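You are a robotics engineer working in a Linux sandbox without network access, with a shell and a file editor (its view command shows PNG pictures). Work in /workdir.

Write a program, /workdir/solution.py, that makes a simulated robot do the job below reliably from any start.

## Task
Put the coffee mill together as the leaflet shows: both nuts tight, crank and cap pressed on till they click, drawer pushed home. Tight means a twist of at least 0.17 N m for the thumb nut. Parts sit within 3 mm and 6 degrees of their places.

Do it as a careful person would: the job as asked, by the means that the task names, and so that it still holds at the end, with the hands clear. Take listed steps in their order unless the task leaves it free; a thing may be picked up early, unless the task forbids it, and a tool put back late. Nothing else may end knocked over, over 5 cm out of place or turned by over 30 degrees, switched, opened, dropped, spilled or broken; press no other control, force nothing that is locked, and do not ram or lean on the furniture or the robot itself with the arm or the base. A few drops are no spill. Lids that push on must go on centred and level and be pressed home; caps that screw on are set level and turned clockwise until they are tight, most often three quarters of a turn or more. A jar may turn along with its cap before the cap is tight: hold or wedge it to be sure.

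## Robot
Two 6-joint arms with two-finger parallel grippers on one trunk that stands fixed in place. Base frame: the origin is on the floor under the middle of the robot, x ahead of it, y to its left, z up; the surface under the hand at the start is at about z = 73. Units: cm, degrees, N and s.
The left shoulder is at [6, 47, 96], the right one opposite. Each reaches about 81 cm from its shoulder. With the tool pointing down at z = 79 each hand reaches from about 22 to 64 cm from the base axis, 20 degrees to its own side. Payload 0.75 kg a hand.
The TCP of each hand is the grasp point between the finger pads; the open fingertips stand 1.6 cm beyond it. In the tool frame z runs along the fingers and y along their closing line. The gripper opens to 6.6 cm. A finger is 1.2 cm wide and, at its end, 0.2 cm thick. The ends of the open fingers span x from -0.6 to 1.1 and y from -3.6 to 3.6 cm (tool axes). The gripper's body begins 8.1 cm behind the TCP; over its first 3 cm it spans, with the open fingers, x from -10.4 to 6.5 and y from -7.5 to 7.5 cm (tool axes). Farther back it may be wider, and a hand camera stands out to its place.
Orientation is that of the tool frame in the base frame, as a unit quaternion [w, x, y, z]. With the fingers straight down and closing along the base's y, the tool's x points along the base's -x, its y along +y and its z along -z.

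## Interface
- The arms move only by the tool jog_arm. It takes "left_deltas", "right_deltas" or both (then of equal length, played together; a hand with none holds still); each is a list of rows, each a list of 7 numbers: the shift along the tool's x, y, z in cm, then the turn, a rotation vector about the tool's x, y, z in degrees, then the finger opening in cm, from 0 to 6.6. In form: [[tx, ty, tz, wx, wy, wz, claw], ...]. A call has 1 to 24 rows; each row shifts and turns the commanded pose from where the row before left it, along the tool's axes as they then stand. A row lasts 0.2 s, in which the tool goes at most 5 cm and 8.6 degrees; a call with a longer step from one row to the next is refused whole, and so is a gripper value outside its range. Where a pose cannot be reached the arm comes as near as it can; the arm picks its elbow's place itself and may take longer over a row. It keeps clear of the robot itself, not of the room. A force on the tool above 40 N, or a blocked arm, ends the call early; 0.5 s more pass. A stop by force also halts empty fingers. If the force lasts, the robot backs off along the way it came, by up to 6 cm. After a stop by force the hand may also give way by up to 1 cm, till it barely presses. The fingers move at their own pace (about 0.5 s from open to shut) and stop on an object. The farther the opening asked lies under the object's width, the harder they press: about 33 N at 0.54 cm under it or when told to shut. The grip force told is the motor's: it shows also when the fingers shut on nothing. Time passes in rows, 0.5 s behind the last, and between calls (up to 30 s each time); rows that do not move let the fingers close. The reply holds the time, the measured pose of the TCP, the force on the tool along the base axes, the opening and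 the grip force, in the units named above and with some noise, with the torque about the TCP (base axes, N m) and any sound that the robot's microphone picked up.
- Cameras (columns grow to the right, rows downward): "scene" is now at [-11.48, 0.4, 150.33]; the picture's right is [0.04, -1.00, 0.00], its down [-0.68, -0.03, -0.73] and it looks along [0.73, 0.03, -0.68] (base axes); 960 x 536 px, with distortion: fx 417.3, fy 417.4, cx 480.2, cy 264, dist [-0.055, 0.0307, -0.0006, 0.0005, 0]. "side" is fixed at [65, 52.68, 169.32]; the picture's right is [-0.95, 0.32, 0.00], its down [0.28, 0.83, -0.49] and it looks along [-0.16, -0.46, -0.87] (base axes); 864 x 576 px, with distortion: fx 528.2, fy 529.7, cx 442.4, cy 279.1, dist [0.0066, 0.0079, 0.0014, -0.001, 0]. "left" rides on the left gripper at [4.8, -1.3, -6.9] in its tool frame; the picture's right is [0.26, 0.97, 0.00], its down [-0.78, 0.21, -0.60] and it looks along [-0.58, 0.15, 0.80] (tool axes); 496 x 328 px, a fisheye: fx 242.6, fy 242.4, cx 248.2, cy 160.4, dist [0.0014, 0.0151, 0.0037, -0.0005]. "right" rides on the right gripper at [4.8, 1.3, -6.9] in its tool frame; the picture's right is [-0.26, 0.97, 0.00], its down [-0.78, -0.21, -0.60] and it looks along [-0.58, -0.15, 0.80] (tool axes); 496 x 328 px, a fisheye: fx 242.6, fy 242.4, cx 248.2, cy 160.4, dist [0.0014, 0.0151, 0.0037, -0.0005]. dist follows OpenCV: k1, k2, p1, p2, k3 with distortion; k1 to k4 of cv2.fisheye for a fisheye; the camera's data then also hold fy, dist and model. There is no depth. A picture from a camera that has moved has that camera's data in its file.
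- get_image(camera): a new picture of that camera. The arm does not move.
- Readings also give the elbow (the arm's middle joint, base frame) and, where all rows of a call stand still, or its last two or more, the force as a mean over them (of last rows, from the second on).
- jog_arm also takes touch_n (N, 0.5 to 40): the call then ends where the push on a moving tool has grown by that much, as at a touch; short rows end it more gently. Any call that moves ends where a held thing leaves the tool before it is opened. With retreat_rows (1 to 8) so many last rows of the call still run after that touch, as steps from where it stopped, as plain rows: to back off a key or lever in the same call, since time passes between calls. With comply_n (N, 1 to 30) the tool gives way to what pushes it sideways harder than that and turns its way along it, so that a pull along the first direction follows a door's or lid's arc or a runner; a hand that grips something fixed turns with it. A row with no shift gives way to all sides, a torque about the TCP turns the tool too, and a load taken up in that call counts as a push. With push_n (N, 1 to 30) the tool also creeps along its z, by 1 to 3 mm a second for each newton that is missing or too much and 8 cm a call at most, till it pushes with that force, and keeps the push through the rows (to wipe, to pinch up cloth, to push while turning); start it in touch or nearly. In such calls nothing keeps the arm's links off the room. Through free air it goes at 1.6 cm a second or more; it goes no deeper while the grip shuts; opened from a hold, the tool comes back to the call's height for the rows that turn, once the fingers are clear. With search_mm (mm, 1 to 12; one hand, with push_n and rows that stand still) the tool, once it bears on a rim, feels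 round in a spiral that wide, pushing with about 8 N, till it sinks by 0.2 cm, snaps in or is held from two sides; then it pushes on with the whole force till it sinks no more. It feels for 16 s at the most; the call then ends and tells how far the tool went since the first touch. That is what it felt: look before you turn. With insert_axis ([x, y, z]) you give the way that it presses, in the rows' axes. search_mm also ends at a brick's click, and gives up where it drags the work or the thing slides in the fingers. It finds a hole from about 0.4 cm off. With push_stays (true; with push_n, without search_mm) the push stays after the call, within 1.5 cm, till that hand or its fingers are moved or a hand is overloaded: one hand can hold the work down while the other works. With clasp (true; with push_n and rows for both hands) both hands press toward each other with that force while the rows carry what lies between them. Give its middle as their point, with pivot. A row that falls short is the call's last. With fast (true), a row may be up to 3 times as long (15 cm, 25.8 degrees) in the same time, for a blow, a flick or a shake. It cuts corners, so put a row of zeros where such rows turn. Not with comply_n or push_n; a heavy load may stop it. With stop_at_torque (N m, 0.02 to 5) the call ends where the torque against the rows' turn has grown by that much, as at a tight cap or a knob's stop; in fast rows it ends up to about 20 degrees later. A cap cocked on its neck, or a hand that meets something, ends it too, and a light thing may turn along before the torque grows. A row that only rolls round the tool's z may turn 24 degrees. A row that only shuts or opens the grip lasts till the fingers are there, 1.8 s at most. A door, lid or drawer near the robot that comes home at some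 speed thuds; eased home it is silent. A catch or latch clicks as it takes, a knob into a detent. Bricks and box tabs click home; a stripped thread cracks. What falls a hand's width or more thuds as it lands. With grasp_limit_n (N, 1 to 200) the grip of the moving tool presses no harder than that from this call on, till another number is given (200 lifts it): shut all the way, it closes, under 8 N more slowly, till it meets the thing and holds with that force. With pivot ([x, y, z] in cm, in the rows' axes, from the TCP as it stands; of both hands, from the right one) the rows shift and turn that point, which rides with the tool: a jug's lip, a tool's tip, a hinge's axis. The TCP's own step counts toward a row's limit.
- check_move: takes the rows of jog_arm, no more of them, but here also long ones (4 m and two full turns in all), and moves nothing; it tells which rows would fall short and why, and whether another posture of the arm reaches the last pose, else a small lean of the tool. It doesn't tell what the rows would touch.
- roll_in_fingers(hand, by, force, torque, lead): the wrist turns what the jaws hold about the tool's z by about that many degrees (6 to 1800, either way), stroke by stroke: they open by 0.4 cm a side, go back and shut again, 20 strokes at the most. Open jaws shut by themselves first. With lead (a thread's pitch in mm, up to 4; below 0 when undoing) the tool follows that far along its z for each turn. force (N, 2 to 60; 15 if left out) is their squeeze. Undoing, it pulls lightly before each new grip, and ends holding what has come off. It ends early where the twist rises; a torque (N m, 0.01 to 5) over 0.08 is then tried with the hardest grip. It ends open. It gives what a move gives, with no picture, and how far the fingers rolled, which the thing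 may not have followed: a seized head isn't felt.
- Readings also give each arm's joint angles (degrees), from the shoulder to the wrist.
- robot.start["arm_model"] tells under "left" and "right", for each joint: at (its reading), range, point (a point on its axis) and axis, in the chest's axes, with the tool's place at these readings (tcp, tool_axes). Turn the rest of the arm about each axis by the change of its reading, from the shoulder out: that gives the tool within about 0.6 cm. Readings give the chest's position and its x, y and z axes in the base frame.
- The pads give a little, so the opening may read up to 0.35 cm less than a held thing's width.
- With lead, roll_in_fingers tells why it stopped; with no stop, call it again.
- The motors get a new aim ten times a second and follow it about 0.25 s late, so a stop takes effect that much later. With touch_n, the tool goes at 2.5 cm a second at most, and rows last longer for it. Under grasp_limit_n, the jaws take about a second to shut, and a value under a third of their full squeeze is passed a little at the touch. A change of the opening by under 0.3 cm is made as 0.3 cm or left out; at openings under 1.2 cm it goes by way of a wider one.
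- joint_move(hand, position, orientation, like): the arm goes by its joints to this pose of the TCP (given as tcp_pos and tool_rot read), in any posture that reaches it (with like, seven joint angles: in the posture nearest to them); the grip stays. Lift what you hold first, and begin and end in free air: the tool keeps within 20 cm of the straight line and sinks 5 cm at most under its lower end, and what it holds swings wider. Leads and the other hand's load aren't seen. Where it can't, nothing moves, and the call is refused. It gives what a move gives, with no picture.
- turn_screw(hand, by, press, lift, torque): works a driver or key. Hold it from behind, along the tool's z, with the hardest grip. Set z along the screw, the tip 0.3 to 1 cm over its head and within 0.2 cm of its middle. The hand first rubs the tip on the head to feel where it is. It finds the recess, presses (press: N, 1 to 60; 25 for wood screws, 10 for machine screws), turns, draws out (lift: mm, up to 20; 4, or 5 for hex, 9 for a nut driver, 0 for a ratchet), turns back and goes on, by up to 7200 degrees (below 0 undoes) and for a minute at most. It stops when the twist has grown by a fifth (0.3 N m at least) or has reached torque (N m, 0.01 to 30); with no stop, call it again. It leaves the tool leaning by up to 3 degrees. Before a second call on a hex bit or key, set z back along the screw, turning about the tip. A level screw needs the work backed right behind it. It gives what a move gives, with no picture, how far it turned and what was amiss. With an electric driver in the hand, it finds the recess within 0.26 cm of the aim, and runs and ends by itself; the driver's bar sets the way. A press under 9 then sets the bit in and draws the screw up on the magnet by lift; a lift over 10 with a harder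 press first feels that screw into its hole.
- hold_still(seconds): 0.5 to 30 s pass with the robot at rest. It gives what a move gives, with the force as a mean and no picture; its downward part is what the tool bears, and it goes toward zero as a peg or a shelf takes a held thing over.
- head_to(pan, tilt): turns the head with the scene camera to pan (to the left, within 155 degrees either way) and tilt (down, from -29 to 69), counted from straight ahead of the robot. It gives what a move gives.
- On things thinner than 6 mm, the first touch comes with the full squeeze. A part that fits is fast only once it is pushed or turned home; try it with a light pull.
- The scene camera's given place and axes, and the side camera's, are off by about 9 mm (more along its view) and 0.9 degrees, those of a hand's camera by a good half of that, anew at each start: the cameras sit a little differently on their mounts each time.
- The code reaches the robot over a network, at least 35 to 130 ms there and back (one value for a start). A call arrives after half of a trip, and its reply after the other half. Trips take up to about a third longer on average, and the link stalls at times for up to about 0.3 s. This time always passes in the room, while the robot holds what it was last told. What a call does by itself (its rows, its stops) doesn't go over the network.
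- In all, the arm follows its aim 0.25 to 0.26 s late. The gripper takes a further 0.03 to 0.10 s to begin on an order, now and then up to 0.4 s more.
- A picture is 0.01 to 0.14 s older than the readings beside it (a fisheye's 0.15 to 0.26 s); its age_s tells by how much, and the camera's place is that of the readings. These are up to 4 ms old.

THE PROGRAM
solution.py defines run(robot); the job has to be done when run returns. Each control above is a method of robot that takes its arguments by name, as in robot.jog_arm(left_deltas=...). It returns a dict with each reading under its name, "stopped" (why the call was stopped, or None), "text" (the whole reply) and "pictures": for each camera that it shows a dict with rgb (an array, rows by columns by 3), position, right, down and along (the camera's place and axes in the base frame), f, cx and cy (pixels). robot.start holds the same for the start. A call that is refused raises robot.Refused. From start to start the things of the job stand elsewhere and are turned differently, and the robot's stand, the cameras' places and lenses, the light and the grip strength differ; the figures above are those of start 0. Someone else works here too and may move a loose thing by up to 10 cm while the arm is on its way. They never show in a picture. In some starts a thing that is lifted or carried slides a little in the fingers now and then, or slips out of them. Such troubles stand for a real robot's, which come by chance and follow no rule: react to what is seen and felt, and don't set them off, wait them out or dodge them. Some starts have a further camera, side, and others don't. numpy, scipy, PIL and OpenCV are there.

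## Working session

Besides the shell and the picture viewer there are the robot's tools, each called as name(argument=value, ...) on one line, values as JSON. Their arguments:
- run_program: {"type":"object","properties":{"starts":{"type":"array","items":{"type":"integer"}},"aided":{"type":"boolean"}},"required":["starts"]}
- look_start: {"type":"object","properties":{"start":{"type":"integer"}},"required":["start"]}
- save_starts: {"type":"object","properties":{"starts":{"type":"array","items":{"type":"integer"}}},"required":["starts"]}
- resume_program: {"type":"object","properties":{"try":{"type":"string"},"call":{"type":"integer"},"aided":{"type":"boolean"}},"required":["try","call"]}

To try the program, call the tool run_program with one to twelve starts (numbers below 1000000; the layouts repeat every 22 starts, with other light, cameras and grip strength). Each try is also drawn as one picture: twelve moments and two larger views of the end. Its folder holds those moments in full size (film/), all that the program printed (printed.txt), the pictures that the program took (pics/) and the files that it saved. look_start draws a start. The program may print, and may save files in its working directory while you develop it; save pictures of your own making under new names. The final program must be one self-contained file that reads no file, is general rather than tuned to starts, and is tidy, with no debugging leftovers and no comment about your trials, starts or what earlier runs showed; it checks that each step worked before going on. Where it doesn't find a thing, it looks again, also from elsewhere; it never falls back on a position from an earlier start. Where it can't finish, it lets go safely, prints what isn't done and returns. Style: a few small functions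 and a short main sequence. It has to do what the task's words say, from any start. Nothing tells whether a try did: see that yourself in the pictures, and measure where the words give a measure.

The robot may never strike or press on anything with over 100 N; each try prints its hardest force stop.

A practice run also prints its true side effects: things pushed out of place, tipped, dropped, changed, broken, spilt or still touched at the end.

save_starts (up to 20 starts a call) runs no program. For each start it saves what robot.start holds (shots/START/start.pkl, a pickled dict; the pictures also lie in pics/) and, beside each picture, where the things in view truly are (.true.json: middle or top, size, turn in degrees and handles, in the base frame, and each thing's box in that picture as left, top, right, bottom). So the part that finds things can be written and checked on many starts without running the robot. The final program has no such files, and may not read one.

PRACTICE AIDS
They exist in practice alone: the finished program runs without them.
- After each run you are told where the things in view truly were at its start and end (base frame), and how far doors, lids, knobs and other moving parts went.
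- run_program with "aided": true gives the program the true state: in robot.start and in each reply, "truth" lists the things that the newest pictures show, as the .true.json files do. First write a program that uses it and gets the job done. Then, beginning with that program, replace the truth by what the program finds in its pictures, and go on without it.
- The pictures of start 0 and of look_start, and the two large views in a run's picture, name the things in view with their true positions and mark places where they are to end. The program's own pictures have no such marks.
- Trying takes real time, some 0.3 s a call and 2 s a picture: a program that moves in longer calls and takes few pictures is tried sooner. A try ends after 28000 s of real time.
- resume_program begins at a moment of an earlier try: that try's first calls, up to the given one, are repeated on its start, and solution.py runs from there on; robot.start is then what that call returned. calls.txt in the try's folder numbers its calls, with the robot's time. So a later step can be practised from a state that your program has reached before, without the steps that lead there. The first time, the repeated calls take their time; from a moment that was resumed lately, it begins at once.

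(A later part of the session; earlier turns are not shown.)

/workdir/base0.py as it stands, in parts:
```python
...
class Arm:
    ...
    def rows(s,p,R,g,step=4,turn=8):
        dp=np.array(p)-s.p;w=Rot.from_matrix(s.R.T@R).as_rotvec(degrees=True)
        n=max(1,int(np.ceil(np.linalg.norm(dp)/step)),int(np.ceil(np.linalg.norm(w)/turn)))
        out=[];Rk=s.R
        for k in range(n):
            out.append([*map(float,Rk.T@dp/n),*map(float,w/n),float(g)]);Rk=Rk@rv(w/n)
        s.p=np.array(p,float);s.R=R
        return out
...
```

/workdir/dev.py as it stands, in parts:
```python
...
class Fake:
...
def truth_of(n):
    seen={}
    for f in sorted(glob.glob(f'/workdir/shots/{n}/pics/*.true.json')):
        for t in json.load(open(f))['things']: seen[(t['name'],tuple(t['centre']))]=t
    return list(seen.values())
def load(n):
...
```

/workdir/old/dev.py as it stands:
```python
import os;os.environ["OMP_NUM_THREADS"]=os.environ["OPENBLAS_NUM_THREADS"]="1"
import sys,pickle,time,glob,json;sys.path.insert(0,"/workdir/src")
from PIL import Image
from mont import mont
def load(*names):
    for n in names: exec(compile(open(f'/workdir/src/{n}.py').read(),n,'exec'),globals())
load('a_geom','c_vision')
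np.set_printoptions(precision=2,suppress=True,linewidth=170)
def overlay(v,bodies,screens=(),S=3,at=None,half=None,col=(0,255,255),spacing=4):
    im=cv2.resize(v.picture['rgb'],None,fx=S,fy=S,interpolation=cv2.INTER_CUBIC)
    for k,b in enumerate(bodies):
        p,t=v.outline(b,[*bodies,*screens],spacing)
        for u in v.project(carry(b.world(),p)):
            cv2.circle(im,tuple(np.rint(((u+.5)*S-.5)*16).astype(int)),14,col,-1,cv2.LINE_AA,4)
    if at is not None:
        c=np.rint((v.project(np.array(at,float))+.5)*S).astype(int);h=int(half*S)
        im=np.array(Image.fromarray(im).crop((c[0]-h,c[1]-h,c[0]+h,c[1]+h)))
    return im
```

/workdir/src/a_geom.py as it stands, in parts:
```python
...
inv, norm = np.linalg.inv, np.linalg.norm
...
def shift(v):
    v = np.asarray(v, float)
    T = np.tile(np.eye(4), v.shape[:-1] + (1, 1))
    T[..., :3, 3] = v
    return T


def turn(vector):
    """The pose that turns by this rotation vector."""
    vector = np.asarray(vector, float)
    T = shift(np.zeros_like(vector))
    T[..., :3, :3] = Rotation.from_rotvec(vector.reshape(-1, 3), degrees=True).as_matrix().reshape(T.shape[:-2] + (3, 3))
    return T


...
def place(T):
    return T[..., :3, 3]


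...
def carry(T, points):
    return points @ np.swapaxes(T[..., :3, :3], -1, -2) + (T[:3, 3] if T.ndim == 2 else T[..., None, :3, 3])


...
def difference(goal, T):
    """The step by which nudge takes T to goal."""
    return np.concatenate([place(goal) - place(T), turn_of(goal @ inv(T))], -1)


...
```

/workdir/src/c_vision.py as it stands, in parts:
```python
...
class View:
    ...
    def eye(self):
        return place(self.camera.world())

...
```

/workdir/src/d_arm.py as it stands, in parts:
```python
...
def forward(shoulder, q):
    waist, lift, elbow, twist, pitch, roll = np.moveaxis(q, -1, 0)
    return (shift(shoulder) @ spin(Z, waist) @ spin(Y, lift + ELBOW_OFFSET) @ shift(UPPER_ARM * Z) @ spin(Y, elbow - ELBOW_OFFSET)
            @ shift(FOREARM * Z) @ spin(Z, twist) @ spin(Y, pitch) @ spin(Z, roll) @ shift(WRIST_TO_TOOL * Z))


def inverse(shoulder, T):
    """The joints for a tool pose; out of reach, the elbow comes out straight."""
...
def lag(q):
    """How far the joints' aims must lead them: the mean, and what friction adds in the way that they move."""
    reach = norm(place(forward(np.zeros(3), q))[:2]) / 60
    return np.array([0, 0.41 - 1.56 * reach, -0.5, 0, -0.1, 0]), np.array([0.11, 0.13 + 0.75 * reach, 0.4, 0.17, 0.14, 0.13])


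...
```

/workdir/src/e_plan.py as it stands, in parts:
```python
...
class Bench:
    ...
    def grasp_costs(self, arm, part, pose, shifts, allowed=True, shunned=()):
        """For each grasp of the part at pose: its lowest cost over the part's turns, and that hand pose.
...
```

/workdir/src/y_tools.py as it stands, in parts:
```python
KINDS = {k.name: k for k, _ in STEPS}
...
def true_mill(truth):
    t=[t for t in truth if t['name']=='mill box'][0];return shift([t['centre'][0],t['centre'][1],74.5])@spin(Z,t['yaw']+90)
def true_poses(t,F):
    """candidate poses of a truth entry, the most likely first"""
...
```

```bash
cd /workdir && grep -n -B16 "  pressed" runs/037_start0/log.txt | cut -c1-170 | head -60; sed -n '/> hold_down/,+14p' runs/037_start18/log.txt | cut -c1-210 | head -34
```

```text
2337-1480 3341  148    jog l 1 claw 1.2  pos [55.81, 0.26, 93.09] F [4.3, -4.6, 10.5] M [0.19, 0.2, 0.05] gap 1.15 0.4 
2338-1481 3342  148    jog l 1 claw 1.2  pos [55.82, 0.3, 93.08] F [-0.6, 2.1, 8.4] M [-0.19, -0.15, -0.05] gap 1.15 0.6 
2339-1482 3344  148    jog l 1 claw 1.2  pos [55.78, 0.28, 93.07] F [-6.3, 6.8, 9.5] M [-0.05, -0.24, -0.04] gap 1.15 0.3 
2340-1483 3345  148    jog l 1 claw 1.2  pos [55.78, 0.27, 93.07] F [-8.6, 7.9, 9.5] M [-0.01, -0.26, -0.04] gap 1.15 0.2 
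2341-1484 3346  148    jog l 1 claw 1.2  pos [55.82, 0.26, 93.07] F [0.2, -0.2, 13.0] M [0.2, 0.16, 0.01] gap 1.15 0.4 
2342-1485 3347  148    jog l 1 claw 1.2  pos [55.84, 0.26, 93.06] F [-1.4, 1.6, 14.9] M [0.25, 0.16, 0.06] gap 1.15 0.5 
2343-1486 3348  148    jog l 1 claw 1.2  pos [55.83, 0.27, 93.04] F [-4.4, 4.7, 15.2] M [-0.09, -0.17, 0.02] gap 1.15 0.3 
2344-1487 3349  148    jog l 1 claw 1.2  pos [55.79, 0.27, 93.05] F [-6.5, 6.6, 15.5] M [0.0, -0.3, -0.05] gap 1.15 0.3 
2345-1488 3350  148    jog l 1 claw 1.2  pos [55.8, 0.3, 93.04] F [-2.5, 3.2, 17.9] M [-0.05, -0.06, -0.04] gap 1.15 0.1 
2346-1489 3351  148    jog l 1 claw 1.2  pos [55.85, 0.26, 93.04] F [1.8, -2.0, 19.8] M [0.18, 0.19, 0.08] gap 1.15 0.1 
2347-1490 3353  148    jog l 1 claw 1.2  pos [55.86, 0.27, 93.03] F [-2.2, 3.9, 21.9] M [0.09, 0.05, 0.05] gap 1.15 0.2 
2348-1491 3354  148    jog l 1 claw 1.2  pos [55.82, 0.29, 93.03] F [-9.6, 10.1, 19.7] M [-0.08, -0.23, -0.04] gap 1.15 0.2 
2349-1492 3355  148    jog l 1 claw 1.2  pos [55.83, 0.28, 93.02] F [-8.5, 9.6, 21.3] M [-0.09, -0.08, -0.04] gap 1.15 0.2 
2350-1493 3356  149    jog l 1 claw 1.2  pos [55.87, 0.26, 93.02] F [1.7, -1.1, 24.9] M [0.17, 0.17, 0.08] gap 1.15 0.3 
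2351-1494 3357  149    jog l 1 claw 1.2  pos [55.9, 0.26, 92.92] F [1.0, -1.2, 29.3] M [0.23, 0.18, 0.07] gap 1.15 0.3 !!['heard: snap']
2352-1495 3359  149    jog l 3 claw 1.2  pos [55.85, 0.26, 93.02] F [-0.4, 0.6, -1.6] M [0.13, 0.07, -0.01] gap 1.15 0.0 
2353:1495 3359  149   pressed True 16 left tilt 42 az -33 [1.0, -1.2, 29.3]
--
2453-1565 3429  155    followed left q [-44.  43.  50.   2.  45.  -9.] miss [-0.03 -0.18  0.42  0.22 -0.32 -0.27] [-0.02  0.04 -0.02]
2454-1566 3430  155   top [ 0.04 -0.09  0.14  0.49  0.39 -0.  ] sup 0.74 true [ 0.1 -0.2 17.7] tilt 1 yaw -17.0 err [-0.07  0.09 -0.06]
2455-1567 3430  155    jog l 1 claw 3.0  pos [55.71, 0.39, 96.11] F [3.0, -2.0, 2.7] M [0.09, 0.17, -0.01] gap 2.94 0.0 
2456-1568 3430  155    jog l 1 claw 3.0  pos [55.76, 0.36, 95.97] F [1.6, -0.8, 3.5] M [0.12, 0.23, 0.02] gap 2.94 0.0 
2457-1569 3431  155    jog l 1 claw 3.0  pos [55.77, 0.34, 95.72] F [1.0, 0.1, 3.0] M [0.09, 0.24, 0.05] gap 2.94 0.1 
2458-1570 3431  155    jog l 1 claw 3.0  pos [55.65, 0.36, 95.21] F [-1.7, 2.6, 1.2] M [0.08, 0.19, -0.01] gap 2.94 0.0 
2459-1570 3431  155   eased True 4 [ 0.08 -0.23 -1.01] left [ 0.06 -0.03  0.39 -0.47 -0.41 -0.33]
2460-1571 3431  155    jog l 2 claw 0.0  pos [55.75, 0.34, 95.21] F [2.8, -3.1, 2.6] M [0.07, 0.22, 0.04] gap 0.0 25.4 
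2461-1572 3432  155    jog l 1 claw 0.0  pos [55.74, 0.33, 94.99] F [7.8, -7.8, 5.0] M [0.09, 0.17, 0.03] gap 0.0 25.5 
2462-1573 3433  155    jog l 1 claw 0.0  pos [55.79, 0.28, 94.97] F [9.7, -8.5, 6.1] M [0.18, 0.11, -0.01] gap 0.0 26.1 
2463-1574 3435  155    jog l 1 claw 0.0  pos [55.83, 0.3, 94.99] F [6.3, -5.0, 5.6] M [0.12, 0.19, 0.0] gap 0.0 25.8 
2464-1575 3438  155    jog l 1 claw 0.0  pos [55.83, 0.35, 94.97] F [-1.9, 3.1, 3.7] M [-0.16, -0.12, 0.0] gap 0.0 25.7 
2465-1575 3438  155   eased False 4 [-0.05 -0.   -1.02] left [-0.13  0.01 -0.78  0.04  0.21 -0.05]
2466-1576 3439  155    jog l 1 claw 0.0  pos [55.87, 0.31, 94.93] F [7.6, -7.9, 9.3] M [0.11, 0.13, 0.02] gap 0.0 26.0 
2467-1577 3440  155    jog l 1 claw 0.0  pos [55.83, 0.38, 94.84] F [-1.4, 2.0, 7.8] M [-0.06, -0.18, 0.0] gap 0.0 26.2 !!['heard: snap']
2468-1578 3441  155    jog l 2 claw 0.0  pos [55.82, 0.36, 95.04] F [-7.0, 6.9, -3.8] M [-0.08, -0.16, 0.01] gap 0.0 26.0 
2469:1578 3441  155   pressed True 3 left tilt 42 az -39 [-1.4, 2.0, 7.8]
 395  585   74 > hold_down 
 396  589   76    jog r 2 claw 0.0  pos [33.74, -40.36, 103.84] F [6.6, 0.9, 0.3] M [-0.03, -0.19, -0.01] gap 0.0 25.9 
 397  591   76    jog r 24 claw 0.0  pos [53.49, -7.7, 90.08] F [-7.0, -4.0, 2.0] M [-0.08, 0.13, 0.23] gap 0.0 26.0 
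 398  591   76    jog r 4 claw 0.0  pos [54.49, -4.4, 87.16] F [-12.0, -6.6, 2.2] M [-0.1, 0.14, 0.24] gap 0.0 26.0 
 398  591   76    followed right q [ 28.  54.  57.  61.  58. -95.] miss [-0.2   0.29 -0.28  0.32  0.23 -0.2 ] [ 0.13 -0.09 -0.06]
 399  592   76    jog r 6 claw 0.0  pos [54.48, -4.42, 84.12] F [-8.1, -6.1, 3.6] M [-0.07, 0.11, 0.27] gap 0.0 25.6 
 399  592   76    followed right q [ 28.  57.  57.  63.  57. -99.] miss [-0.15  0.17 -0.17  0.31  0.14 -0.1 ] [ 0.1  -0.06 -0.  ]
 400  592   76    jog r 1 claw 0.0  pos [54.6, -4.5, 83.78] F [-11.2, -5.6, 3.8] M [-0.06, 0.05, 0.19] gap 0.0 25.3 
 401  592   76    jog r 1 claw 0.0  pos [54.63, -4.48, 83.55] F [-10.4, -6.1, 2.9] M [-0.05, 0.12, 0.23] gap 0.0 26.0 
 402  593   76    jog r 1 claw 0.0  pos [54.64, -4.47, 83.31] F [-9.6, -5.9, 3.4] M [-0.06, 0.12, 0.25] gap 0.0 25.5 
 403  593   76    jog r 1 claw 0.0  pos [54.71, -4.35, 83.26] F [-11.9, -5.1, 5.7] M [-0.06, -0.19, -0.16] gap 0.0 26.1 
 404  594   76    jog r 1 claw 0.0  pos [54.74, -4.34, 83.26] F [-5.8, -2.8, 6.3] M [-0.04, -0.01, 0.01] gap 0.0 25.7 
 404  594   76   eased False 5 [ 0.1  -0.06 -1.8 ] left [-0.17 -0.14 -0.94 -0.62  0.17 -0.15]
 405  596   76    jog r 5 claw 0.0 {'push_n': 20, 'insert_axis': [0.8322041858605713, 0.029387494288216597, 0.5536899567588366], 'push_stays': True} pos [55.3, -3.9, 83.2] F [-4.9, -3.4, 16.3] M [0.11, 0.12, 0.
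 406  602   76    jog l 23 claw 3.4  pos [47.03, 9.48, 113.03] F [-8.2, 10.4, -5.1] M [0.05, 0.19, 0.09] gap 3.44 0.0 
 548  982   85 > hold_down 
 549  983   85    jog l 2 claw 0.0  pos [33.52, 39.66, 103.84] F [7.9, -2.4, 2.9] M [0.14, 0.07, 0.01] gap 0.0 25.5 
 550  985   85    jog l 24 claw 0.0  pos [53.62, 10.91, 92.17] F [-11.5, 7.7, 0.1] M [0.16, 0.1, -0.07] gap 0.0 26.1 
 551  986   85    jog l 5 claw 0.0  pos [54.24, 5.74, 88.0] F [-13.1, 9.5, 0.3] M [-0.11, -0.01, 0.01] gap 0.0 25.8 
 551  986   85    followed left q [ -35.   50.   49.  -19.   62. -135.] miss [ 0.02  0.01 -0.04  0.12  0.2  -0.04] [-0.01  0.07 -0.02]
 552  988   85    jog l 6 claw 0.0  pos [54.13, 5.79, 84.87] F [-3.4, 2.2, 3.1] M [0.14, 0.03, -0.06] gap 0.0 25.6 
 552  989   85    followed left q [ -35.   52.   52.  -20.   58. -134.] miss [ 0.08  0.08 -0.36  0.11  0.17 -0.26] [0.14 0.04 0.11]
 553  989   85    jog l 1 claw 0.0  pos [54.04, 5.81, 84.32] F [-12.9, 8.0, 0.9] M [0.06, -0.02, -0.01] gap 0.0 25.8 
 554  989   85    jog l 1 claw 0.0  pos [54.34, 5.68, 84.18] F [-2.6, 2.0, 3.6] M [0.09, 0.19, -0.05] gap 0.0 25.8 
 555  990   85    jog l 1 claw 0.0  pos [54.46, 5.62, 84.13] F [6.5, -4.6, 7.6] M [0.19, 0.1, -0.11] gap 0.0 26.0 
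 556  990   85    jog l 1 claw 0.0  pos [54.45, 5.63, 84.13] F [-0.1, -0.9, 6.2] M [-0.03, -0.18, 0.07] gap 0.0 25.6 
 556  990   85   eased False 4 [ 0.14  0.04 -1.69] left [-0.16  0.21 -0.95  0.76  0.63 -0.07]
 557  992   85    jog l 5 claw 0.0 {'push_n': 20, 'insert_axis': [-0.4463336329243645, -0.009741070439093282, 0.8948136116908594], 'push_stays': True} pos [54.84, 5.39, 84.09] F [-0.1, 0.7, 17.5] M [0.16, 0.19,
 558  999   86    jog r 24 claw 3.4  pos [57.28, -9.96, 92.23] F [-10.6, -6.4, 1.1] M [-0.15, 0.16, 0.17] gap 3.37 0.1 
 559 1001   86    jog r 6 claw 3.4  pos [59.24, -4.54, 87.23] F [-15.1, -9.6, 1.5] M [-0.11, 0.09, 0.13] gap 3.37 0.0 
 827 1769   93 > hold_down 
 828 1770   94    jog l 2 claw 0.0  pos [33.3, 39.52, 102.8] F [5.5, -2.5, 3.1] M [0.12, 0.04, -0.01] gap 0.0 25.8 
 829 1773   94    jog l 23 claw 0.0  pos [54.75, 4.7, 86.92] F [-9.8, 8.7, 0.7] M [0.14, 0.15, 0.05] gap 0.0 25.7 
 829 1773   94    followed left q [-41.  46.  61.  -1.  42.  -3.] miss [ 0.32 -0.76 -0.89 -0.32  0.86  0.32] [0.38 0.05 1.3 ]
```

```bash
cd /workdir && cat > t_k.py <<'E'
from dev import *
A=[];B=[];C=[];D=[]
for run in glob.glob('runs/037_start*'):
    try: rows,start=pickle.load(open(run+'/rows.pkl','rb'))
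    except Exception: continue
    last={}
    for side,r,opts,d in rows:
        sh=np.array([6,47 if side=='left' else -47,96.])
        T=shift(d[side+'_tcp_pos']);T[:3,:3]=Rotation.from_quat(np.roll(d[side+'_tool_rot'],-1)).as_matrix()
        q=inverse(sh,T);J=difference(forward(sh,q+np.eye(6)*.01),forward(sh,q))/.01
        tf,tm=(J[:,:3]/100*57.3)@d[side+'_ft_force'],J[:,3:]@d[side+'_torque']
        if side in last and len(r)==1 and not opts and not d['stopped']:
            q0,tf0,tm0=last[side];s0=forward(sh,q0+lag(q0)[0]);s1=s0@shift(r[0][:3])@turn(r[0][3:6])
            A.append(inverse(sh,s1)-inverse(sh,s0)-(q-q0));B.append(tf-tf0);C.append(tm-tm0);D.append(q-q0)
        last[side]=(q,tf,tm)
A,B,C,D=map(np.array,(A,B,C,D));print(A.shape)
ok=np.abs(A).max(1)<1.5;print(ok.mean());A,B,C,D=A[ok],B[ok],C[ok],D[ok]
for j in range(6):
    M=np.c_[B[:,j],C[:,j]];k=np.linalg.lstsq(M,A[:,j],rcond=None)[0];print(j,'lead per Nm (force part, torque part)',k,'corr %.2f'%np.corrcoef(A[:,j],M@k)[0,1],A[:,j].std().round(2),B[:,j].std().round(2),C[:,j].std().round(2))
E
python3 t_k.py
```

```text
(5946, 6)
0.9678775647494113
0 lead per Nm (force part, torque part) [-0.02 -0.02] corr 0.16 0.13 1.12 0.15
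1 lead per Nm (force part, torque part) [-0.06 -0.25] corr 0.24 0.24 1.12 0.16
2 lead per Nm (force part, torque part) [-0.05 -0.29] corr 0.18 0.34 1.73 0.16
3 lead per Nm (force part, torque part) [-0.23 -0.44] corr 0.19 0.3 0.24 0.1
4 lead per Nm (force part, torque part) [-0.08 -0.39] corr 0.30 0.28 1.39 0.21
5 lead per Nm (force part, torque part) [ 3.69e+09 -1.10e+00] corr 0.20 0.35 0.0 0.07
```

```bash
cd /workdir && python3 - <<'E'
from dev import *
rows,start=pickle.load(open('runs/037_start0/rows.pkl','rb'))
k=[i for i,r in enumerate(rows) if r[3].get('left_ft_force')==[4.3, -4.6, 10.5]][0]
print(rows[k])
last=None
for side,r,opts,d in rows[k-3:k+16]:
    sh=np.array([6,47,96.]);T=shift(d[side+'_tcp_pos']);T[:3,:3]=Rotation.from_quat(np.roll(d[side+'_tool_rot'],-1)).as_matrix()
    q=inverse(sh,T);J=difference(forward(sh,q+np.eye(6)*.01),forward(sh,q))/.01
    tf,tm=(J[:,:3]/100*57.3)@d[side+'_ft_force'],J[:,3:]@d[side+'_torque']
    if last is None: s=forward(sh,q+lag(q)[0])
    else:
        for x in r: s=s@shift(x[:3])@turn(x[3:6])
    last=1
    print(inverse(sh,s)-q,tf+tm,d['left_joint angles'])
E
```

```text
('left', [[0.45, 0.05, 0.49, -0.07, 0.26, 0.02, 1.2]], {}, {'stopped': None, 'time_s': 3508.6, 'left_tcp_pos': [55.81, 0.26, 93.09], 'left_tool_rot': [0.334, 0.237, 0.903, -0.128], 'left_ft_force': [4.3, -4.6, 10.5], 'left_torque': [0.19, 0.2, 0.05], 'left_finger_gap': 1.15, 'left_finger_force': 0.4, 'left_joint angles': [45.0, 45.4, 0.0, 54.0, -9.8, 39.6, 20.8], 'left_elbow': [24.1, 28.89, 112.79], "left joints allow a turn about the tool's z of": [190.0, -150.0]})
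[-0.   -1.36 -0.5   0.   -0.1  -0.  ] [ 0.09 -1.92 -1.15  0.16 -0.21  0.07] [45.1, 45.4, 0.0, 52.8, -9.6, 41.7, 20.7]
[-0.05 -1.38 -0.77  0.16  0.34 -0.11] [-0.61 -3.69 -3.22  0.07 -1.34  0.02] [45.1, 45.4, 0.0, 53.4, -9.6, 41.0, 20.7]
[-0.06 -1.45 -0.51  0.06  0.63 -0.08] [-0.88 -5.58 -5.58  0.1  -2.69 -0.01] [45.0, 45.4, 0.0, 53.7, -9.7, 40.2, 20.7]
[-0.12 -0.9  -0.58  0.22  0.91 -0.42] [-0.23 -7.08 -5.46  0.2  -2.03 -0.01] [45.0, 45.4, 0.0, 54.0, -9.8, 39.6, 20.8]
[-0.17 -0.62 -0.65 -0.11  1.2  -0.3 ] [ 0.72 -5.92 -3.45  0.29 -1.01 -0.01] [45.1, 45.3, 0.0, 54.1, -10.3, 39.5, 21.3]
[-0.14 -0.4  -0.52 -0.43  1.08 -0.3 ] [ 0.4  -6.42 -2.43  0.36 -0.02  0.1 ] [45.1, 45.3, 0.0, 54.1, -10.1, 39.6, 21.1]
[-0.09 -0.2  -0.34 -0.62  0.9  -0.13] [-0.13 -6.33 -1.94  0.29  0.34  0.12] [45.1, 45.5, 0.0, 53.8, -10.0, 39.9, 21.1]
[-0.12 -0.01 -0.18 -0.54  0.83  0.11] [ 0.   -8.63 -5.36  0.31 -1.46  0.04] [45.0, 45.5, 0.0, 53.8, -10.0, 39.8, 21.3]
[-0.19  0.18 -0.07 -0.41  0.98  0.34] [ 0.2  -9.82 -5.66  0.39 -1.3   0.03] [45.0, 45.5, 0.0, 53.8, -10.0, 39.7, 21.3]
[-0.24  0.49 -0.26 -0.53  1.46  0.2 ] [  0.31 -10.37  -5.41   0.39  -1.17   0.  ] [45.0, 45.4, 0.0, 54.1, -10.0, 39.3, 20.9]
[-0.28  0.79 -0.31 -0.42  1.63 -0.14] [  0.2  -10.52  -5.     0.53  -0.82   0.15] [45.0, 45.4, 0.0, 54.1, -9.8, 39.5, 20.8]
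[-0.27  1.1  -0.41 -0.47  1.78  0.07] [  0.39 -12.17  -6.93   0.46  -1.77   0.03] [45.0, 45.4, 0.0, 54.0, -10.2, 39.6, 21.3]
[-0.26  1.19 -0.06 -0.72  1.66  0.47] [ -0.08 -13.34  -8.74   0.42  -2.69  -0.03] [45.0, 45.4, 0.0, 54.1, -10.2, 39.5, 21.4]
[-0.26  1.42 -0.07 -1.01  1.94  0.81] [  0.97 -14.73  -8.41   0.64  -2.04  -0.01] [45.0, 45.4, 0.0, 54.1, -10.3, 39.4, 21.4]
[-0.35  1.66  0.03 -0.77  1.93  0.27] [  0.51 -13.25  -5.88   0.53  -0.65   0.08] [45.0, 45.4, 0.0, 53.9, -9.7, 39.8, 20.6]
[-0.43  1.77  0.4  -0.29  1.54 -0.22] [  0.77 -14.28  -6.69   0.51  -0.91   0.01] [45.0, 45.5, 0.0, 53.9, -9.9, 39.8, 21.1]
[-0.47  1.87  0.71 -0.18  1.32 -0.17] [  0.33 -16.83 -10.8    0.6   -3.24  -0.03] [45.0, 45.5, 0.0, 53.7, -10.0, 39.8, 21.1]
[-0.5   1.92  0.88 -0.56  1.51 -0.05] [ -0.06 -19.78 -12.54   0.67  -3.71   0.  ] [45.0, 45.6, 0.0, 54.0, -10.3, 39.3, 21.2]
[-0.1  -1.87 -1.88 -0.22  0.82  0.18] [0.1  1.26 0.97 0.02 0.45 0.05] [45.1, 45.5, 0.0, 53.9, -10.3, 39.7, 21.2]
```

```bash
cd /workdir && cat > t_k.py <<'E'
from dev import *
A=[];B=[]
for run in glob.glob('runs/03[67]_start*'):
    try: rows,start=pickle.load(open(run+'/rows.pkl','rb'))
    except Exception: continue
    hist={'left':[],'right':[]};S={}
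    for side,r,opts,d in rows:
        sh=np.array([6,47 if side=='left' else -47,96.]);j=d[side+'_joint angles']
        T=shift(d[side+'_tcp_pos']);T[:3,:3]=Rotation.from_quat(np.roll(d[side+'_tool_rot'],-1)).as_matrix()
        q=inverse(sh,T);J=difference(forward(sh,q+np.eye(6)*.01),forward(sh,q))/.01
        tau=(J[:,:3]/100*57.3)@d[side+'_ft_force']+J[:,3:]@d[side+'_torque']
        if len(r)>3 or opts or d['stopped'] or side not in S: S[side]=forward(sh,q+lag(q)[0]);hist[side]=[]
        else:
            for x in r: S[side]=S[side]@shift(x[:3])@turn(x[3:6])
        l=inverse(sh,S[side])-q
        for l0,t0 in hist[side][-8:]:
            if abs(tau[1]-t0[1])>9: A.append(l-l0);B.append(tau-t0)
        hist[side].append((l,tau))
A,B=map(np.array,(A,B));print(A.shape)
for j in range(6):
    k=(A[:,j]@B[:,j])/(B[:,j]@B[:,j]);print(j,'deg/Nm %.3f'%k,'corr %.2f'%np.corrcoef(A[:,j],B[:,j])[0,1],A[:,j].std().round(2),B[:,j].std().round(2))
print(np.linalg.lstsq(B,A,rcond=None)[0].T)
E
python3 t_k.py
```

```text
(566, 6)
0 deg/Nm -0.143 corr -0.33 0.44 1.2
1 deg/Nm -0.212 corr -0.93 2.06 9.98
2 deg/Nm -0.175 corr -0.75 1.41 6.87
3 deg/Nm -0.758 corr -0.93 1.21 1.5
4 deg/Nm -0.154 corr -0.36 0.77 2.85
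5 deg/Nm -4.840 corr -0.85 1.29 0.23
[[-0.21 -0.03  0.07 -0.07  0.    0.52]
 [ 0.1  -0.32  0.16 -0.    0.09  0.09]
 [-0.04 -0.08 -0.05  0.12  0.02 -0.42]
 [ 0.06  0.07 -0.11 -0.69  0.04 -0.84]
 [ 0.17 -0.17  0.28  0.04 -0.32 -0.1 ]
 [-0.11 -0.03  0.03 -0.21  0.04 -3.74]]
```

```bash
cd /workdir && awk '$1>=700 && $1<=760' runs/037_start18/log.txt | grep -A1 "claw 0.0" | grep -v '^--' | sed 's/ \+/ /g' | cut -d' ' -f2,5- | cut -c1-140 | paste - - | sed 's/followed right q//; s/jog r//' | cut -c1-250 | head -30
```

```text
701  8 claw 0.0 pos [59.3, -4.55, 83.97] F [13.5, 6.7, -7.1] M [-0.06, 0.34, 0.15] gap 2.32 33.0 	701  [ 35. 50. 67. 43. 20. 124.] miss [-0.06 0.25 -0.36 -0.37 0.36 0.1 ] [ 0.04 0. -0.12]
703  8 claw 0.0 pos [59.35, -4.54, 83.81] F [16.0, 9.5, -8.8] M [-0.09, 0.25, 0.14] gap 2.32 32.9 	703  [ 34. 50. 67. 44. 20. 123.] miss [ 0.09 -0.11 0.06 -0.96 -0.15 1.24] [-0.01 -0.01 0.04]
705  8 claw 0.0 pos [59.31, -4.57, 83.84] F [13.0, 6.4, -6.4] M [-0.14, 0.28, 0.21] gap 2.32 33.1 	705  [ 35. 50. 67. 43. 20. 125.] miss [ 0. 0.02 0.03 0.38 -0.18 -0.51] [0.03 0.01 0.01]
707  8 claw 0.0 pos [59.32, -4.52, 83.91] F [14.8, 7.7, -7.8] M [-0.06, 0.35, 0.16] gap 2.32 32.8 	707  [ 35. 50. 67. 44. 20. 124.] miss [ 0.02 0.06 -0.09 -0.73 0.01 0.46] [ 0.02 -0.03 -0.06]
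709  8 claw 0.0 pos [59.33, -4.53, 83.84] F [13.4, 7.7, -7.8] M [0.07, 0.13, 0.17] gap 2.34 32.6 	709  [ 35. 50. 67. 43. 20. 124.] miss [-0.05 0. -0.06 -0. 0.16 -0.22] [ 0.01 -0.02 0.01]
712  8 claw 0.0 pos [59.28, -4.57, 83.78] F [15.5, 9.8, -8.9] M [-0.03, 0.32, 0.13] gap 2.34 32.9 	712  [ 35. 50. 67. 44. 20. 123.] miss [ 0. -0.04 -0.14 -0.59 0. 0.51] [ 0.06 -0.01 0.1 ]
714  8 claw 0.0 pos [59.32, -4.58, 83.91] F [12.1, 5.4, -6.1] M [-0.03, 0.27, 0.14] gap 2.35 33.1 	714  [ 34. 50. 67. 44. 21. 124.] miss [ 0.14 -0.05 0.23 -0.34 -0.67 0.25] [ 0.02 -0.01 -0.04]
716  8 claw 0.0 pos [59.35, -4.55, 83.92] F [15.3, 9.5, -7.3] M [-0.03, 0.3, 0.14] gap 2.34 32.8 	716  [ 34. 50. 67. 44. 20. 123.] miss [ 0.08 -0.02 0.01 -1.03 -0.13 0.77] [-0.01 -0.03 -0.05]
718  8 claw 0.0 pos [59.33, -4.58, 83.96] F [15.1, 8.6, -7.2] M [0.08, 0.35, 0.21] gap 2.35 32.7 	718  [ 35. 50. 67. 44. 20. 123.] miss [ 0.04 0.12 -0.16 -0.77 0.02 0.47] [ 0.01 0. -0.08]
720  8 claw 0.0 pos [59.36, -4.55, 83.73] F [15.0, 7.2, -8.0] M [-0.05, 0.37, 0.37] gap 2.32 33.3 	720  [ 35. 51. 67. 43. 20. 123.] miss [ 0.05 -0.28 0.3 -0.11 -0.29 0.69] [-0.01 -0.04 0.15]
723  8 claw 0.0 pos [59.29, -4.62, 83.92] F [11.7, 5.7, -6.1] M [0.05, 0.25, 0.2] gap 2.35 32.6 	723  [ 34. 50. 67. 43. 20. 124.] miss [ 0.05 0.15 0.12 0.66 -0.39 -1. ] [-0. 0.03 -0.16]
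725  8 claw 0.0 pos [59.28, -4.6, 83.68] F [15.5, 9.0, -8.2] M [-0.02, 0.22, 0.17] gap 2.37 33.3 	725  [ 34. 50. 67. 45. 20. 122.] miss [ 0.16 -0.17 0.19 -0.8 -0.51 0.79] [0. 0.01 0.08]
727  8 claw 0.0 pos [59.28, -4.65, 83.75] F [14.2, 7.0, -8.1] M [0.01, 0.27, 0.24] gap 2.37 33.8 	727  [ 34. 50. 67. 45. 20. 122.] miss [ 0.18 -0. -0.07 -1.13 -0.32 1.06] [0. 0.06 0.01]
729  8 claw 0.0 pos [59.27, -4.64, 83.85] F [14.7, 9.0, -6.4] M [-0.04, 0.27, 0.21] gap 2.37 32.8 	729  [ 34. 50. 67. 45. 20. 122.] miss [ 0.07 0.17 -0.22 -0.56 -0.03 0.46] [ 0.02 0.05 -0.09]
731  8 claw 0.0 pos [59.28, -4.65, 83.76] F [15.1, 7.2, -7.2] M [0.05, 0.29, 0.23] gap 2.37 32.9 	731  [ 34. 50. 67. 44. 20. 122.] miss [ 0.11 0.04 -0.07 -0.45 -0.2 0.45] [0.01 0.06 0. ]
734  8 claw 0.0 pos [59.28, -4.65, 83.75] F [13.6, 8.2, -8.2] M [0.04, 0.31, 0.19] gap 2.37 33.2 	734  [ 34. 50. 67. 45. 20. 122.] miss [ 0.09 -0.12 -0.06 -1.48 -0.1 1.38] [ 0.03 -0.02 0.09]
736  8 claw 0.0 pos [59.32, -4.65, 83.84] F [14.0, 6.5, -6.6] M [0.08, 0.31, 0.22] gap 2.37 33.2 	736  [ 34. 50. 67. 43. 20. 124.] miss [ 0.02 -0.1 0.29 0.46 -0.37 -0.71] [-0.01 -0.03 -0. ]
738  8 claw 0.0 pos [59.3, -4.67, 83.81] F [14.9, 7.4, -7.6] M [-0.05, 0.23, 0.27] gap 2.37 33.2 	738  [ 34. 50. 67. 45. 20. 122.] miss [ 0.05 -0.03 -0.04 -0.7 -0.04 0.68] [ 0.01 -0. 0.03]
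740  8 claw 0.0 pos [59.32, -4.67, 83.84] F [12.8, 7.4, -7.1] M [0.01, 0.3, 0.24] gap 2.37 33.1 	740  [ 34. 50. 67. 43. 20. 124.] miss [ 0.02 -0.08 0.29 0.74 -0.37 -0.85] [-0.01 -0.01 -0. ]
742  8 claw 0.0 pos [59.35, -4.62, 83.88] F [15.5, 8.3, -7.5] M [0.07, 0.33, 0.22] gap 2.37 33.4 	742  [ 35. 50. 67. 44. 20. 124.] miss [-0.03 -0.08 0.23 0.28 -0.07 -0.43] [-0.04 -0.06 -0.04]
745  8 claw 0.0 pos [59.33, -4.67, 83.73] F [14.8, 7.5, -6.8] M [-0.06, 0.21, 0.32] gap 2.37 33.0 	745  [ 34. 50. 67. 44. 20. 123.] miss [ 0.05 -0.03 0.04 -0.03 -0.12 -0.13] [-0.01 0.03 0.03]
747  8 claw 0.0 pos [59.35, -4.64, 83.76] F [17.2, 9.9, -7.1] M [-0.07, 0.24, 0.23] gap 2.37 32.9 	747  [ 34. 50. 67. 44. 20. 123.] miss [ 0.09 -0.07 0.09 -0.63 -0.15 0.57] [-0.03 -0. -0. ]
749  8 claw 0.0 pos [59.3, -4.67, 83.77] F [15.4, 8.0, -8.7] M [0.03, 0.31, 0.26] gap 2.37 32.5 	749  [ 34. 50. 67. 44. 20. 123.] miss [ 0.07 0.07 -0.19 -0.85 0. 0.7 ] [ 0.02 0.03 -0.01]
751  8 claw 0.0 pos [59.29, -4.74, 83.71] F [14.8, 7.4, -7.6] M [0.04, 0.34, 0.2] gap 2.37 33.1 	751  [ 34. 50. 67. 43. 20. 124.] miss [ 0.01 0.12 -0.26 0.27 0.11 -0.32] [0.03 0.1 0.05]
753  8 claw 0.0 pos [59.34, -4.69, 83.79] F [13.4, 6.1, -6.6] M [0.04, 0.3, 0.27] gap 2.37 32.6 	753  [ 34. 50. 67. 43. 21. 124.] miss [ 0.11 -0.04 0.31 0.63 -0.63 -0.62] [-0.02 0.04 -0.03]
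756  8 claw 0.0 pos [59.3, -4.71, 83.74] F [14.0, 7.5, -6.6] M [0.04, 0.27, 0.3] gap 2.37 32.8 	756  [ 34. 50. 67. 43. 21. 124.] miss [ 0.05 -0.03 0.21 0.82 -0.51 -0.86] [0.03 0.03 0.02]
758  8 claw 0.0 pos [59.36, -4.65, 83.68] F [13.6, 7.4, -7.9] M [0.05, 0.32, 0.28] gap 2.38 33.4 	758  [ 34. 50. 67. 44. 20. 122.] miss [ 0.06 -0.19 0.18 -0.53 -0.15 0.58] [-0.03 -0.02 0.08]
760  8 claw 0.0 pos [59.31, -4.72, 83.76] F [13.8, 7.7, -7.7] M [0.04, 0.33, 0.31] gap 2.38 33.0 	760  [ 34. 50. 67. 43. 21. 123.] miss [ 0.06 0.02 0.08 0.38 -0.37 -0.35] [0.02 0.04 0. ]
```

```bash
cd /workdir && grep -n "follow(" src/[a-g]_*.py | grep -v "def follow" | cut -c1-170; grep -n "push(\|push_n\|grip(.*=" src/[a-g]_*.py | cut -c1-150; grep -h "left the tool\|stopped" runs/037_start*/log.txt | sed 's/.*!!//' | cut -c1-150 | sort | uniq -c | sort -rn | head; python3 t_plan.py 13 19
```

```text
src/d_arm.py:184:        self.follow(self.joints_for(nudge(self.hand.anchor, np.outer(np.arange(1, count + 1) / count, whole))), pace)
src/e_plan.py:117:                arm.follow([q], 3.0 if arm.load else 4.0)
src/g_job.py:376:        arm.follow(arm.joints_for(hands[1:]), 20, claw=0)
src/g_job.py:378:        arm.follow(arm.joints_for(hands[-2::-1]), 20, claw=NUT_OPENING)
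src/d_arm.py:138:            if self.reply["stopped"] or "push_n" in options:
src/d_arm.py:155:    def push(self, direction, force, rows=5, **options):
src/d_arm.py:157:        return self.play([self.sent] * rows, push_n=force, insert_axis=(direction @ self.sent[:3, :3]).tolist(), **options)
src/g_job.py:180:            arm.push(-Z, 6, 3, search_mm=4)
src/g_job.py:351:    arm.push(-Z, 20, push_stays=True)
src/g_job.py:404:            arm.grip(arm.gap + 0.8 * (arm.claw == 0))
     12     raise Trouble(f"the {self.side} arm was stopped: {stopped}")
      5 <run_path>.Trouble: the left arm was stopped: stopped in row 4 (left hand): the force on the tool passed its limit at 40 N (the readings are from afte
      3 ['stopped in row 4 (left hand): the force on the tool passed its limit at 40 N (the readings are from after the stop); the commanded pose is now the m
      3 <run_path>.Trouble: the right arm was stopped: stopped in row 4 (right hand): the force on the tool passed its limit at 40 N (the readings are from af
      2 ['stopped in row 8 (right hand): the held thing left the tool; the commanded pose is now the measured one']
      2 ['stopped in row 4 (right hand): the force on the tool passed its limit at 40 N (the readings are from after the stop); the commanded pose is now the 
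      2 ['stopped in row 15 (left hand): the held thing left the tool; the commanded pose is now the measured one']
      2 ['stopped in row 1 (right hand): the force on the tool passed its limit at 40 N (the readings are from after the stop); the commanded pose is now the 
      2 <run_path>.Trouble: the right arm was stopped: stopped in row 5 (right hand): the force on the tool passed its limit at 40 N (the readings are from af
      1 ['the right tool went since the first touch: [0.06, -0.08, -0.49]', 'stopped in row 3 (right hand): it sank and bears again, or is held from two sides
13 14s spin:L54v54(0.9,1.0) ring:L42v42(1.0,3.1) hopp:R48v48(0.7,0.8) nut:R7v48(0.7,0.7) nut:R48v48(0.7,0.8) lid:R42v42(0.9,0.7) coll:R7^42(0.9,0.9) cran:L29v29(1.4,1.4)R31^54(1.0,2.6)L48v48(2.7,2.8) cap:FAIL draw:R18^18(1.1,2.5)
19 16s spin:L48v48(1.0,0.7) ring:L48v48(0.9,0.8) hopp:R54v54(0.9,1.2) nut:L42v42(0.8,0.7) nut:R36v54(4.5,1.2) lid:R48v48(0.7,0.8) coll:R48v48(0.9,1.0) cran:L16v11(1.4,0.9)R31^54(1.0,2.6)L48v48(2.7,1.0) cap:R48v48(3.0,1.0) draw:L6^6(0.7,0.7)L24^24(0.7,1.2)
```

```bash
cd /workdir && for f in runs/03[67]_start*/log.txt; do awk -v f=$f '/ > /{step=$5" "$6" "$7" "$8} /!!.*passed its limit/{print substr(f,6,12), $1, step}' $f; done; python3 - <<'E'
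from dev import *
n=13
B=Bench(Fake(n));tr=truth_of(n);F=B.board.pose=true_mill(tr);print(place(F))
for t in tr: print(t['name'],carry(inv(F),np.array(t['centre'])),t.get('tilt'),t.get('yaw'))
left=[t for t in tr if t['name'] in KINDS]
for p in B.parts:
    t=[t for t in left if t['name']==p.kind.name];p.pose=true_poses(t[0],F)[0];left.remove(t[0])
cap=B.parts[8]
for a in B.arms: print(B.grasp_costs(a,cap,cap.pose,np.outer([0,1.2,4],Z))[0].min())
for d in ([-2,0],[-4,0],[0,3],[0,-3],[-3,3],[-3,-3],[0,4.5],[0,-4.5]):
    B.mill.pose=shift([*d,0]);print(d,[B.grasp_costs(a,cap,cap.pose,np.outer([0,1.2,4],Z))[0].min().round(1) for a in B.arms])
E
```

```text
037_start12/ 869 hold_down   
037_start12/ 896 hold_down   
037_start12/ 902 recover   
037_start12/ 908 recover   
037_start13/ 2171 hold_down   
037_start14/ 786 set_down   
037_start14/ 790 set_down   
037_start14/ 794 set_down   
037_start17/ 2048 pass_gate 3.0  
037_start21/ 1286 hold_down   
[55.5 -4.5 74.5]
burr spindle [ 6.9 33.1  5. ] 0 -67.0
burr ring [-5.5 21.5  0.8] 0 -90.0
bean hopper [  8.5 -30.7   2.7] 0 -144.0
hopper lid [ -4.3 -27.2   0.9] 0 -178.0
setting collar [-14.8  -3.4   0. ] 46 -140.0
grounds drawer [ -5.4 -14.6   1.9] 0 49.0
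thumb nut [ -7.7 -36.1  -0.5] 41 -111.0
thumb nut [-13.4   2.6   0.8] 0 48.0
mill crank [ 7.4 19.1  1.1] 85 92.0
spindle cap [ 9.3 -2.4  0.9] 0 -26.0
mill box [0.  0.  4.6] 0 -90.0
coffee mill board [-1.   0.  -0.8] 0 -90.0
inf
inf
[-2, 0] [np.float64(inf), np.float64(inf)]
[-4, 0] [np.float64(inf), np.float64(inf)]
[0, 3] [np.float64(inf), np.float64(inf)]
[0, -3] [np.float64(inf), np.float64(inf)]
[-3, 3] [np.float64(inf), np.float64(4.4)]
[-3, -3] [np.float64(inf), np.float64(inf)]
[0, 4.5] [np.float64(inf), np.float64(3.9)]
[0, -4.5] [np.float64(inf), np.float64(inf)]
```

View /workdir/shots/13/pics/000_scene.png

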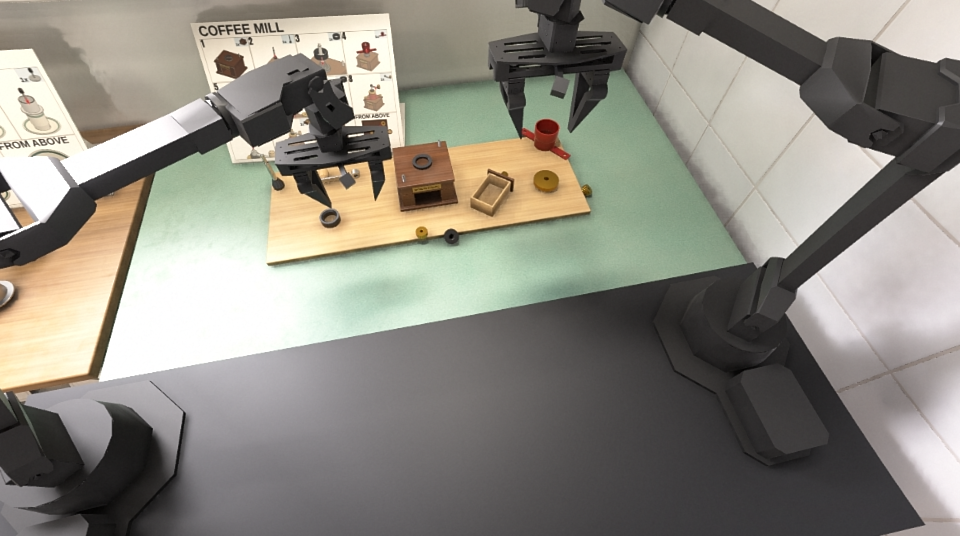

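```bash
cd /workdir && awk '$1>=845 && $1<=872' runs/037_start12/log.txt | sed 's/ \+/ /g' | cut -c1-200 | grep -v followed | head -40; awk '$1>=778 && $1<=787' runs/037_start14/log.txt | sed 's/ \+/ /g' | cut -c1-200 | head -24
```

```text
 845 1704 91 jog r 1 claw 3.4 pos [60.75, -5.49, 82.76] F [-7.8, -7.5, 2.1] M [0.09, -0.11, -0.31] gap 3.44 2.4 
 846 1705 91 jog r 1 claw 3.4 pos [60.75, -5.52, 82.76] F [3.3, -4.0, 1.2] M [-0.11, 0.09, 0.13] gap 3.44 1.1 
 847 1706 91 jog r 1 claw 3.4 pos [60.83, -5.46, 82.72] F [7.0, -2.3, 0.3] M [-0.06, 0.1, 0.18] gap 3.44 1.0 
 847 1706 91 eased True 7 [-0.41 0.36 -0.18] left [-0.38 0.44 0.14 0.3 0.13 0.69]
 848 1710 91 jog r 7 claw 0.0 pos [60.91, -5.31, 83.65] F [11.7, 4.6, -8.3] M [0.06, 0.01, 0.26] gap 0.0 24.1 
 849 1715 91 jog r 8 claw 3.4 pos [60.91, -5.41, 83.08] F [-14.6, -7.2, 3.1] M [0.07, -0.05, -0.25] gap 3.44 1.1 
 850 1716 91 jog r 1 claw 3.4 pos [60.92, -5.43, 83.07] F [-4.9, -3.8, 2.5] M [0.05, -0.06, -0.17] gap 3.44 0.7 
 851 1717 91 jog r 1 claw 3.4 pos [60.92, -5.43, 83.08] F [-2.9, -3.5, -2.4] M [0.04, -0.06, -0.33] gap 3.44 0.7 
 852 1719 91 jog r 1 claw 3.4 pos [60.89, -5.43, 83.06] F [22.9, 7.4, -5.1] M [-0.05, 0.09, 0.12] gap 3.44 2.3 
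 853 1720 91 jog r 1 claw 3.4 pos [60.73, -5.54, 83.01] F [21.8, 6.3, -5.6] M [-0.04, 0.09, 0.16] gap 3.44 1.4 
 854 1721 91 jog r 1 claw 3.4 pos [60.72, -5.52, 83.02] F [-8.3, -7.9, 0.2] M [0.04, 0.01, -0.19] gap 3.44 0.7 
 855 1722 92 jog r 1 claw 3.4 pos [60.75, -5.49, 83.06] F [-15.7, -12.9, 2.6] M [0.08, -0.1, -0.41] gap 3.44 2.2 
 856 1723 92 jog r 1 claw 3.4 pos [60.8, -5.48, 83.08] F [-15.7, -13.2, 1.5] M [0.08, -0.06, -0.37] gap 3.44 1.1 
 857 1724 92 jog r 1 claw 3.4 pos [60.84, -5.46, 83.09] F [6.8, -4.8, 1.2] M [-0.09, 0.11, 0.09] gap 3.44 1.4 
 858 1725 92 jog r 1 claw 3.4 pos [60.82, -5.44, 83.12] F [-9.9, -10.5, 1.7] M [0.12, -0.11, -0.45] gap 3.48 2.5 
 859 1726 92 jog r 1 claw 3.4 pos [60.82, -5.45, 83.11] F [3.6, -5.5, 1.0] M [0.05, 0.15, -0.04] gap 3.48 2.6 
 860 1727 92 jog r 1 claw 3.4 pos [60.8, -5.44, 83.13] F [-7.7, -9.4, 1.2] M [0.13, -0.11, -0.49] gap 3.52 3.3 
 861 1728 92 jog r 1 claw 3.4 pos [60.79, -5.45, 83.12] F [9.9, -4.2, -0.3] M [-0.12, 0.08, -0.13] gap 3.52 3.7 
 862 1729 92 jog r 1 claw 3.4 pos [60.79, -5.45, 83.12] F [-1.3, -9.9, 1.3] M [0.09, -0.01, -0.26] gap 3.52 3.3 
 863 1730 92 jog r 1 claw 3.4 pos [60.8, -5.44, 83.12] F [-2.1, -12.3, 0.9] M [0.09, -0.05, -0.42] gap 3.52 3.4 
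 864 1731 92 jog r 1 claw 3.4 pos [60.79, -5.44, 83.13] F [-10.3, -14.5, 2.9] M [0.13, -0.08, -0.56] gap 3.52 4.0 
 865 1732 92 jog r 1 claw 3.4 pos [60.79, -5.45, 83.12] F [2.3, -10.1, 2.1] M [0.04, 0.03, -0.19] gap 3.52 4.3 
 865 1732 92 eased True 16 [-0.46 0.41 -0.23] left [-0.34 0.43 -0.27 -0.05 -0.27 0.61]
 866 1737 92 jog r 8 claw 0.0 pos [59.39, -3.37, 83.56] F [7.1, 5.1, -8.7] M [0.17, 0.1, 0.19] gap 0.0 25.0 
 867 1752 92 jog r 7 claw 3.4 pos [59.9, -3.68, 83.07] F [-12.2, 0.0, 0.9] M [0.19, -0.3, -1.74] gap 2.16 0.2 
 868 1754 92 jog r 1 claw 3.4 pos [59.9, -3.73, 83.07] F [-6.5, 8.0, -2.5] M [-0.01, -0.17, -1.91] gap 2.16 0.0 
 869 1757 92 jog r 1 claw 3.4 pos [59.83, -3.9, 83.08] F [-0.4, 0.5, 0.1] M [-0.67, 0.24, -0.08] gap 2.16 0.0 !!['stopped in row 1 (right hand): the force on the tool passed its limit at 40 N (the rea
 869 1757 92 eased False 2 [ 0.5 -1.33 -0.21] left [ 0.57 -1.12 -0.23 -1.01 -2.04 0.28]
 870 1762 92 jog r 7 claw 0.0 pos [59.15, -3.4, 83.72] F [4.2, 2.8, -11.2] M [0.54, 0.55, 1.06] gap 0.0 26.7 
 871 1774 92 jog r 7 claw 3.4 pos [60.74, -5.18, 83.33] F [-16.9, -5.2, -1.3] M [0.25, -0.15, -0.68] gap 2.44 0.1 
 872 1776 92 jog r 1 claw 3.4 pos [60.79, -5.13, 83.32] F [-16.9, -6.4, -1.2] M [0.35, -0.07, -0.52] gap 2.44 0.1 
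 778 1319 115 jog l 8 claw 3.8 pos [51.04, 5.47, 85.61] F [-10.8, 7.8, 1.7] M [0.0, -0.08, 0.0] gap 3.76 0.1 
 778 1319 115 followed left q [-35. 44. 70. -37. 46. 69.] miss [ 0.05 -0.13 0.09 0.13 0.24 -0.02] [-0.06 0.09 0.04]
 780 1320 115 jog l 1 claw 3.8 pos [51.15, 5.36, 85.57] F [0.0, 0.4, 3.0] M [0.07, 0.07, -0.11] gap 3.76 0.1 
 781 1320 115 jog l 1 claw 3.8 pos [51.0, 5.5, 84.96] F [-7.1, 3.8, 1.2] M [-0.11, -0.12, 0.13] gap 3.76 0.2 
 782 1321 115 jog l 1 claw 3.8 pos [50.95, 5.5, 84.7] F [-1.8, 1.0, 2.6] M [0.13, 0.12, -0.14] gap 3.76 0.1 
 782 1321 115 eased True 3 [-0.13 0.1 -0.99] left [ 0.12 0.04 -0.06 -0.2 -0.33 0.32]
 783 1321 115 jog l 2 claw 0.0 pos [50.91, 5.52, 84.61] F [-7.3, 5.1, 4.2] M [0.02, -0.19, 0.13] gap 2.38 33.3 
 784 1323 115 jog l 6 claw 0.0 pos [50.4, 6.03, 84.95] F [18.0, -13.5, -22.8] M [-0.18, -0.23, 0.16] gap 2.39 33.5 
 784 1323 115 followed left q [-35. 44. 68. -34. 50. 66.] miss [-0.03 -3.22 -0.38 -0.48 0.01 -0.11] [ 0.53 -0.52 3.62]
 785 1324 115 study thumb nut sup 0.74 moved [ 0.16 0.02 0. -0.8 -2.21 0.54] gap 2.39
 785 1324 115 > set_down 
 786 1325 115 jog l 6 claw 0.0 pos [50.09, 6.15, 84.7] F [-6.6, 4.1, -2.0] M [-0.18, -0.22, 0.18] gap 2.4 32.8 !!['stopped in row 4 (left hand): the force on the tool passed its limit at 40 N (the rea
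 786 1325 115 TROUBLE in set_down the left arm was stopped: stopped in row 4 (left hand): the force on the tool passed its limit at 40 N (the readings are from after the stop); the commanded pose is n
 786 1325 115 TROUBLE in fetch the left arm was stopped: stopped in row 4 (left hand): the force on the tool passed its limit at 40 N (the readings are from after the stop); the commanded pose is now 
 786 1325 115 > recover 
 787 1326 115 jog l 2 claw 0.0 pos [50.09, 6.16, 84.72] F [-5.9, 3.7, -7.3] M [-0.06, -0.07, 0.1] gap 2.4 33.2 
```

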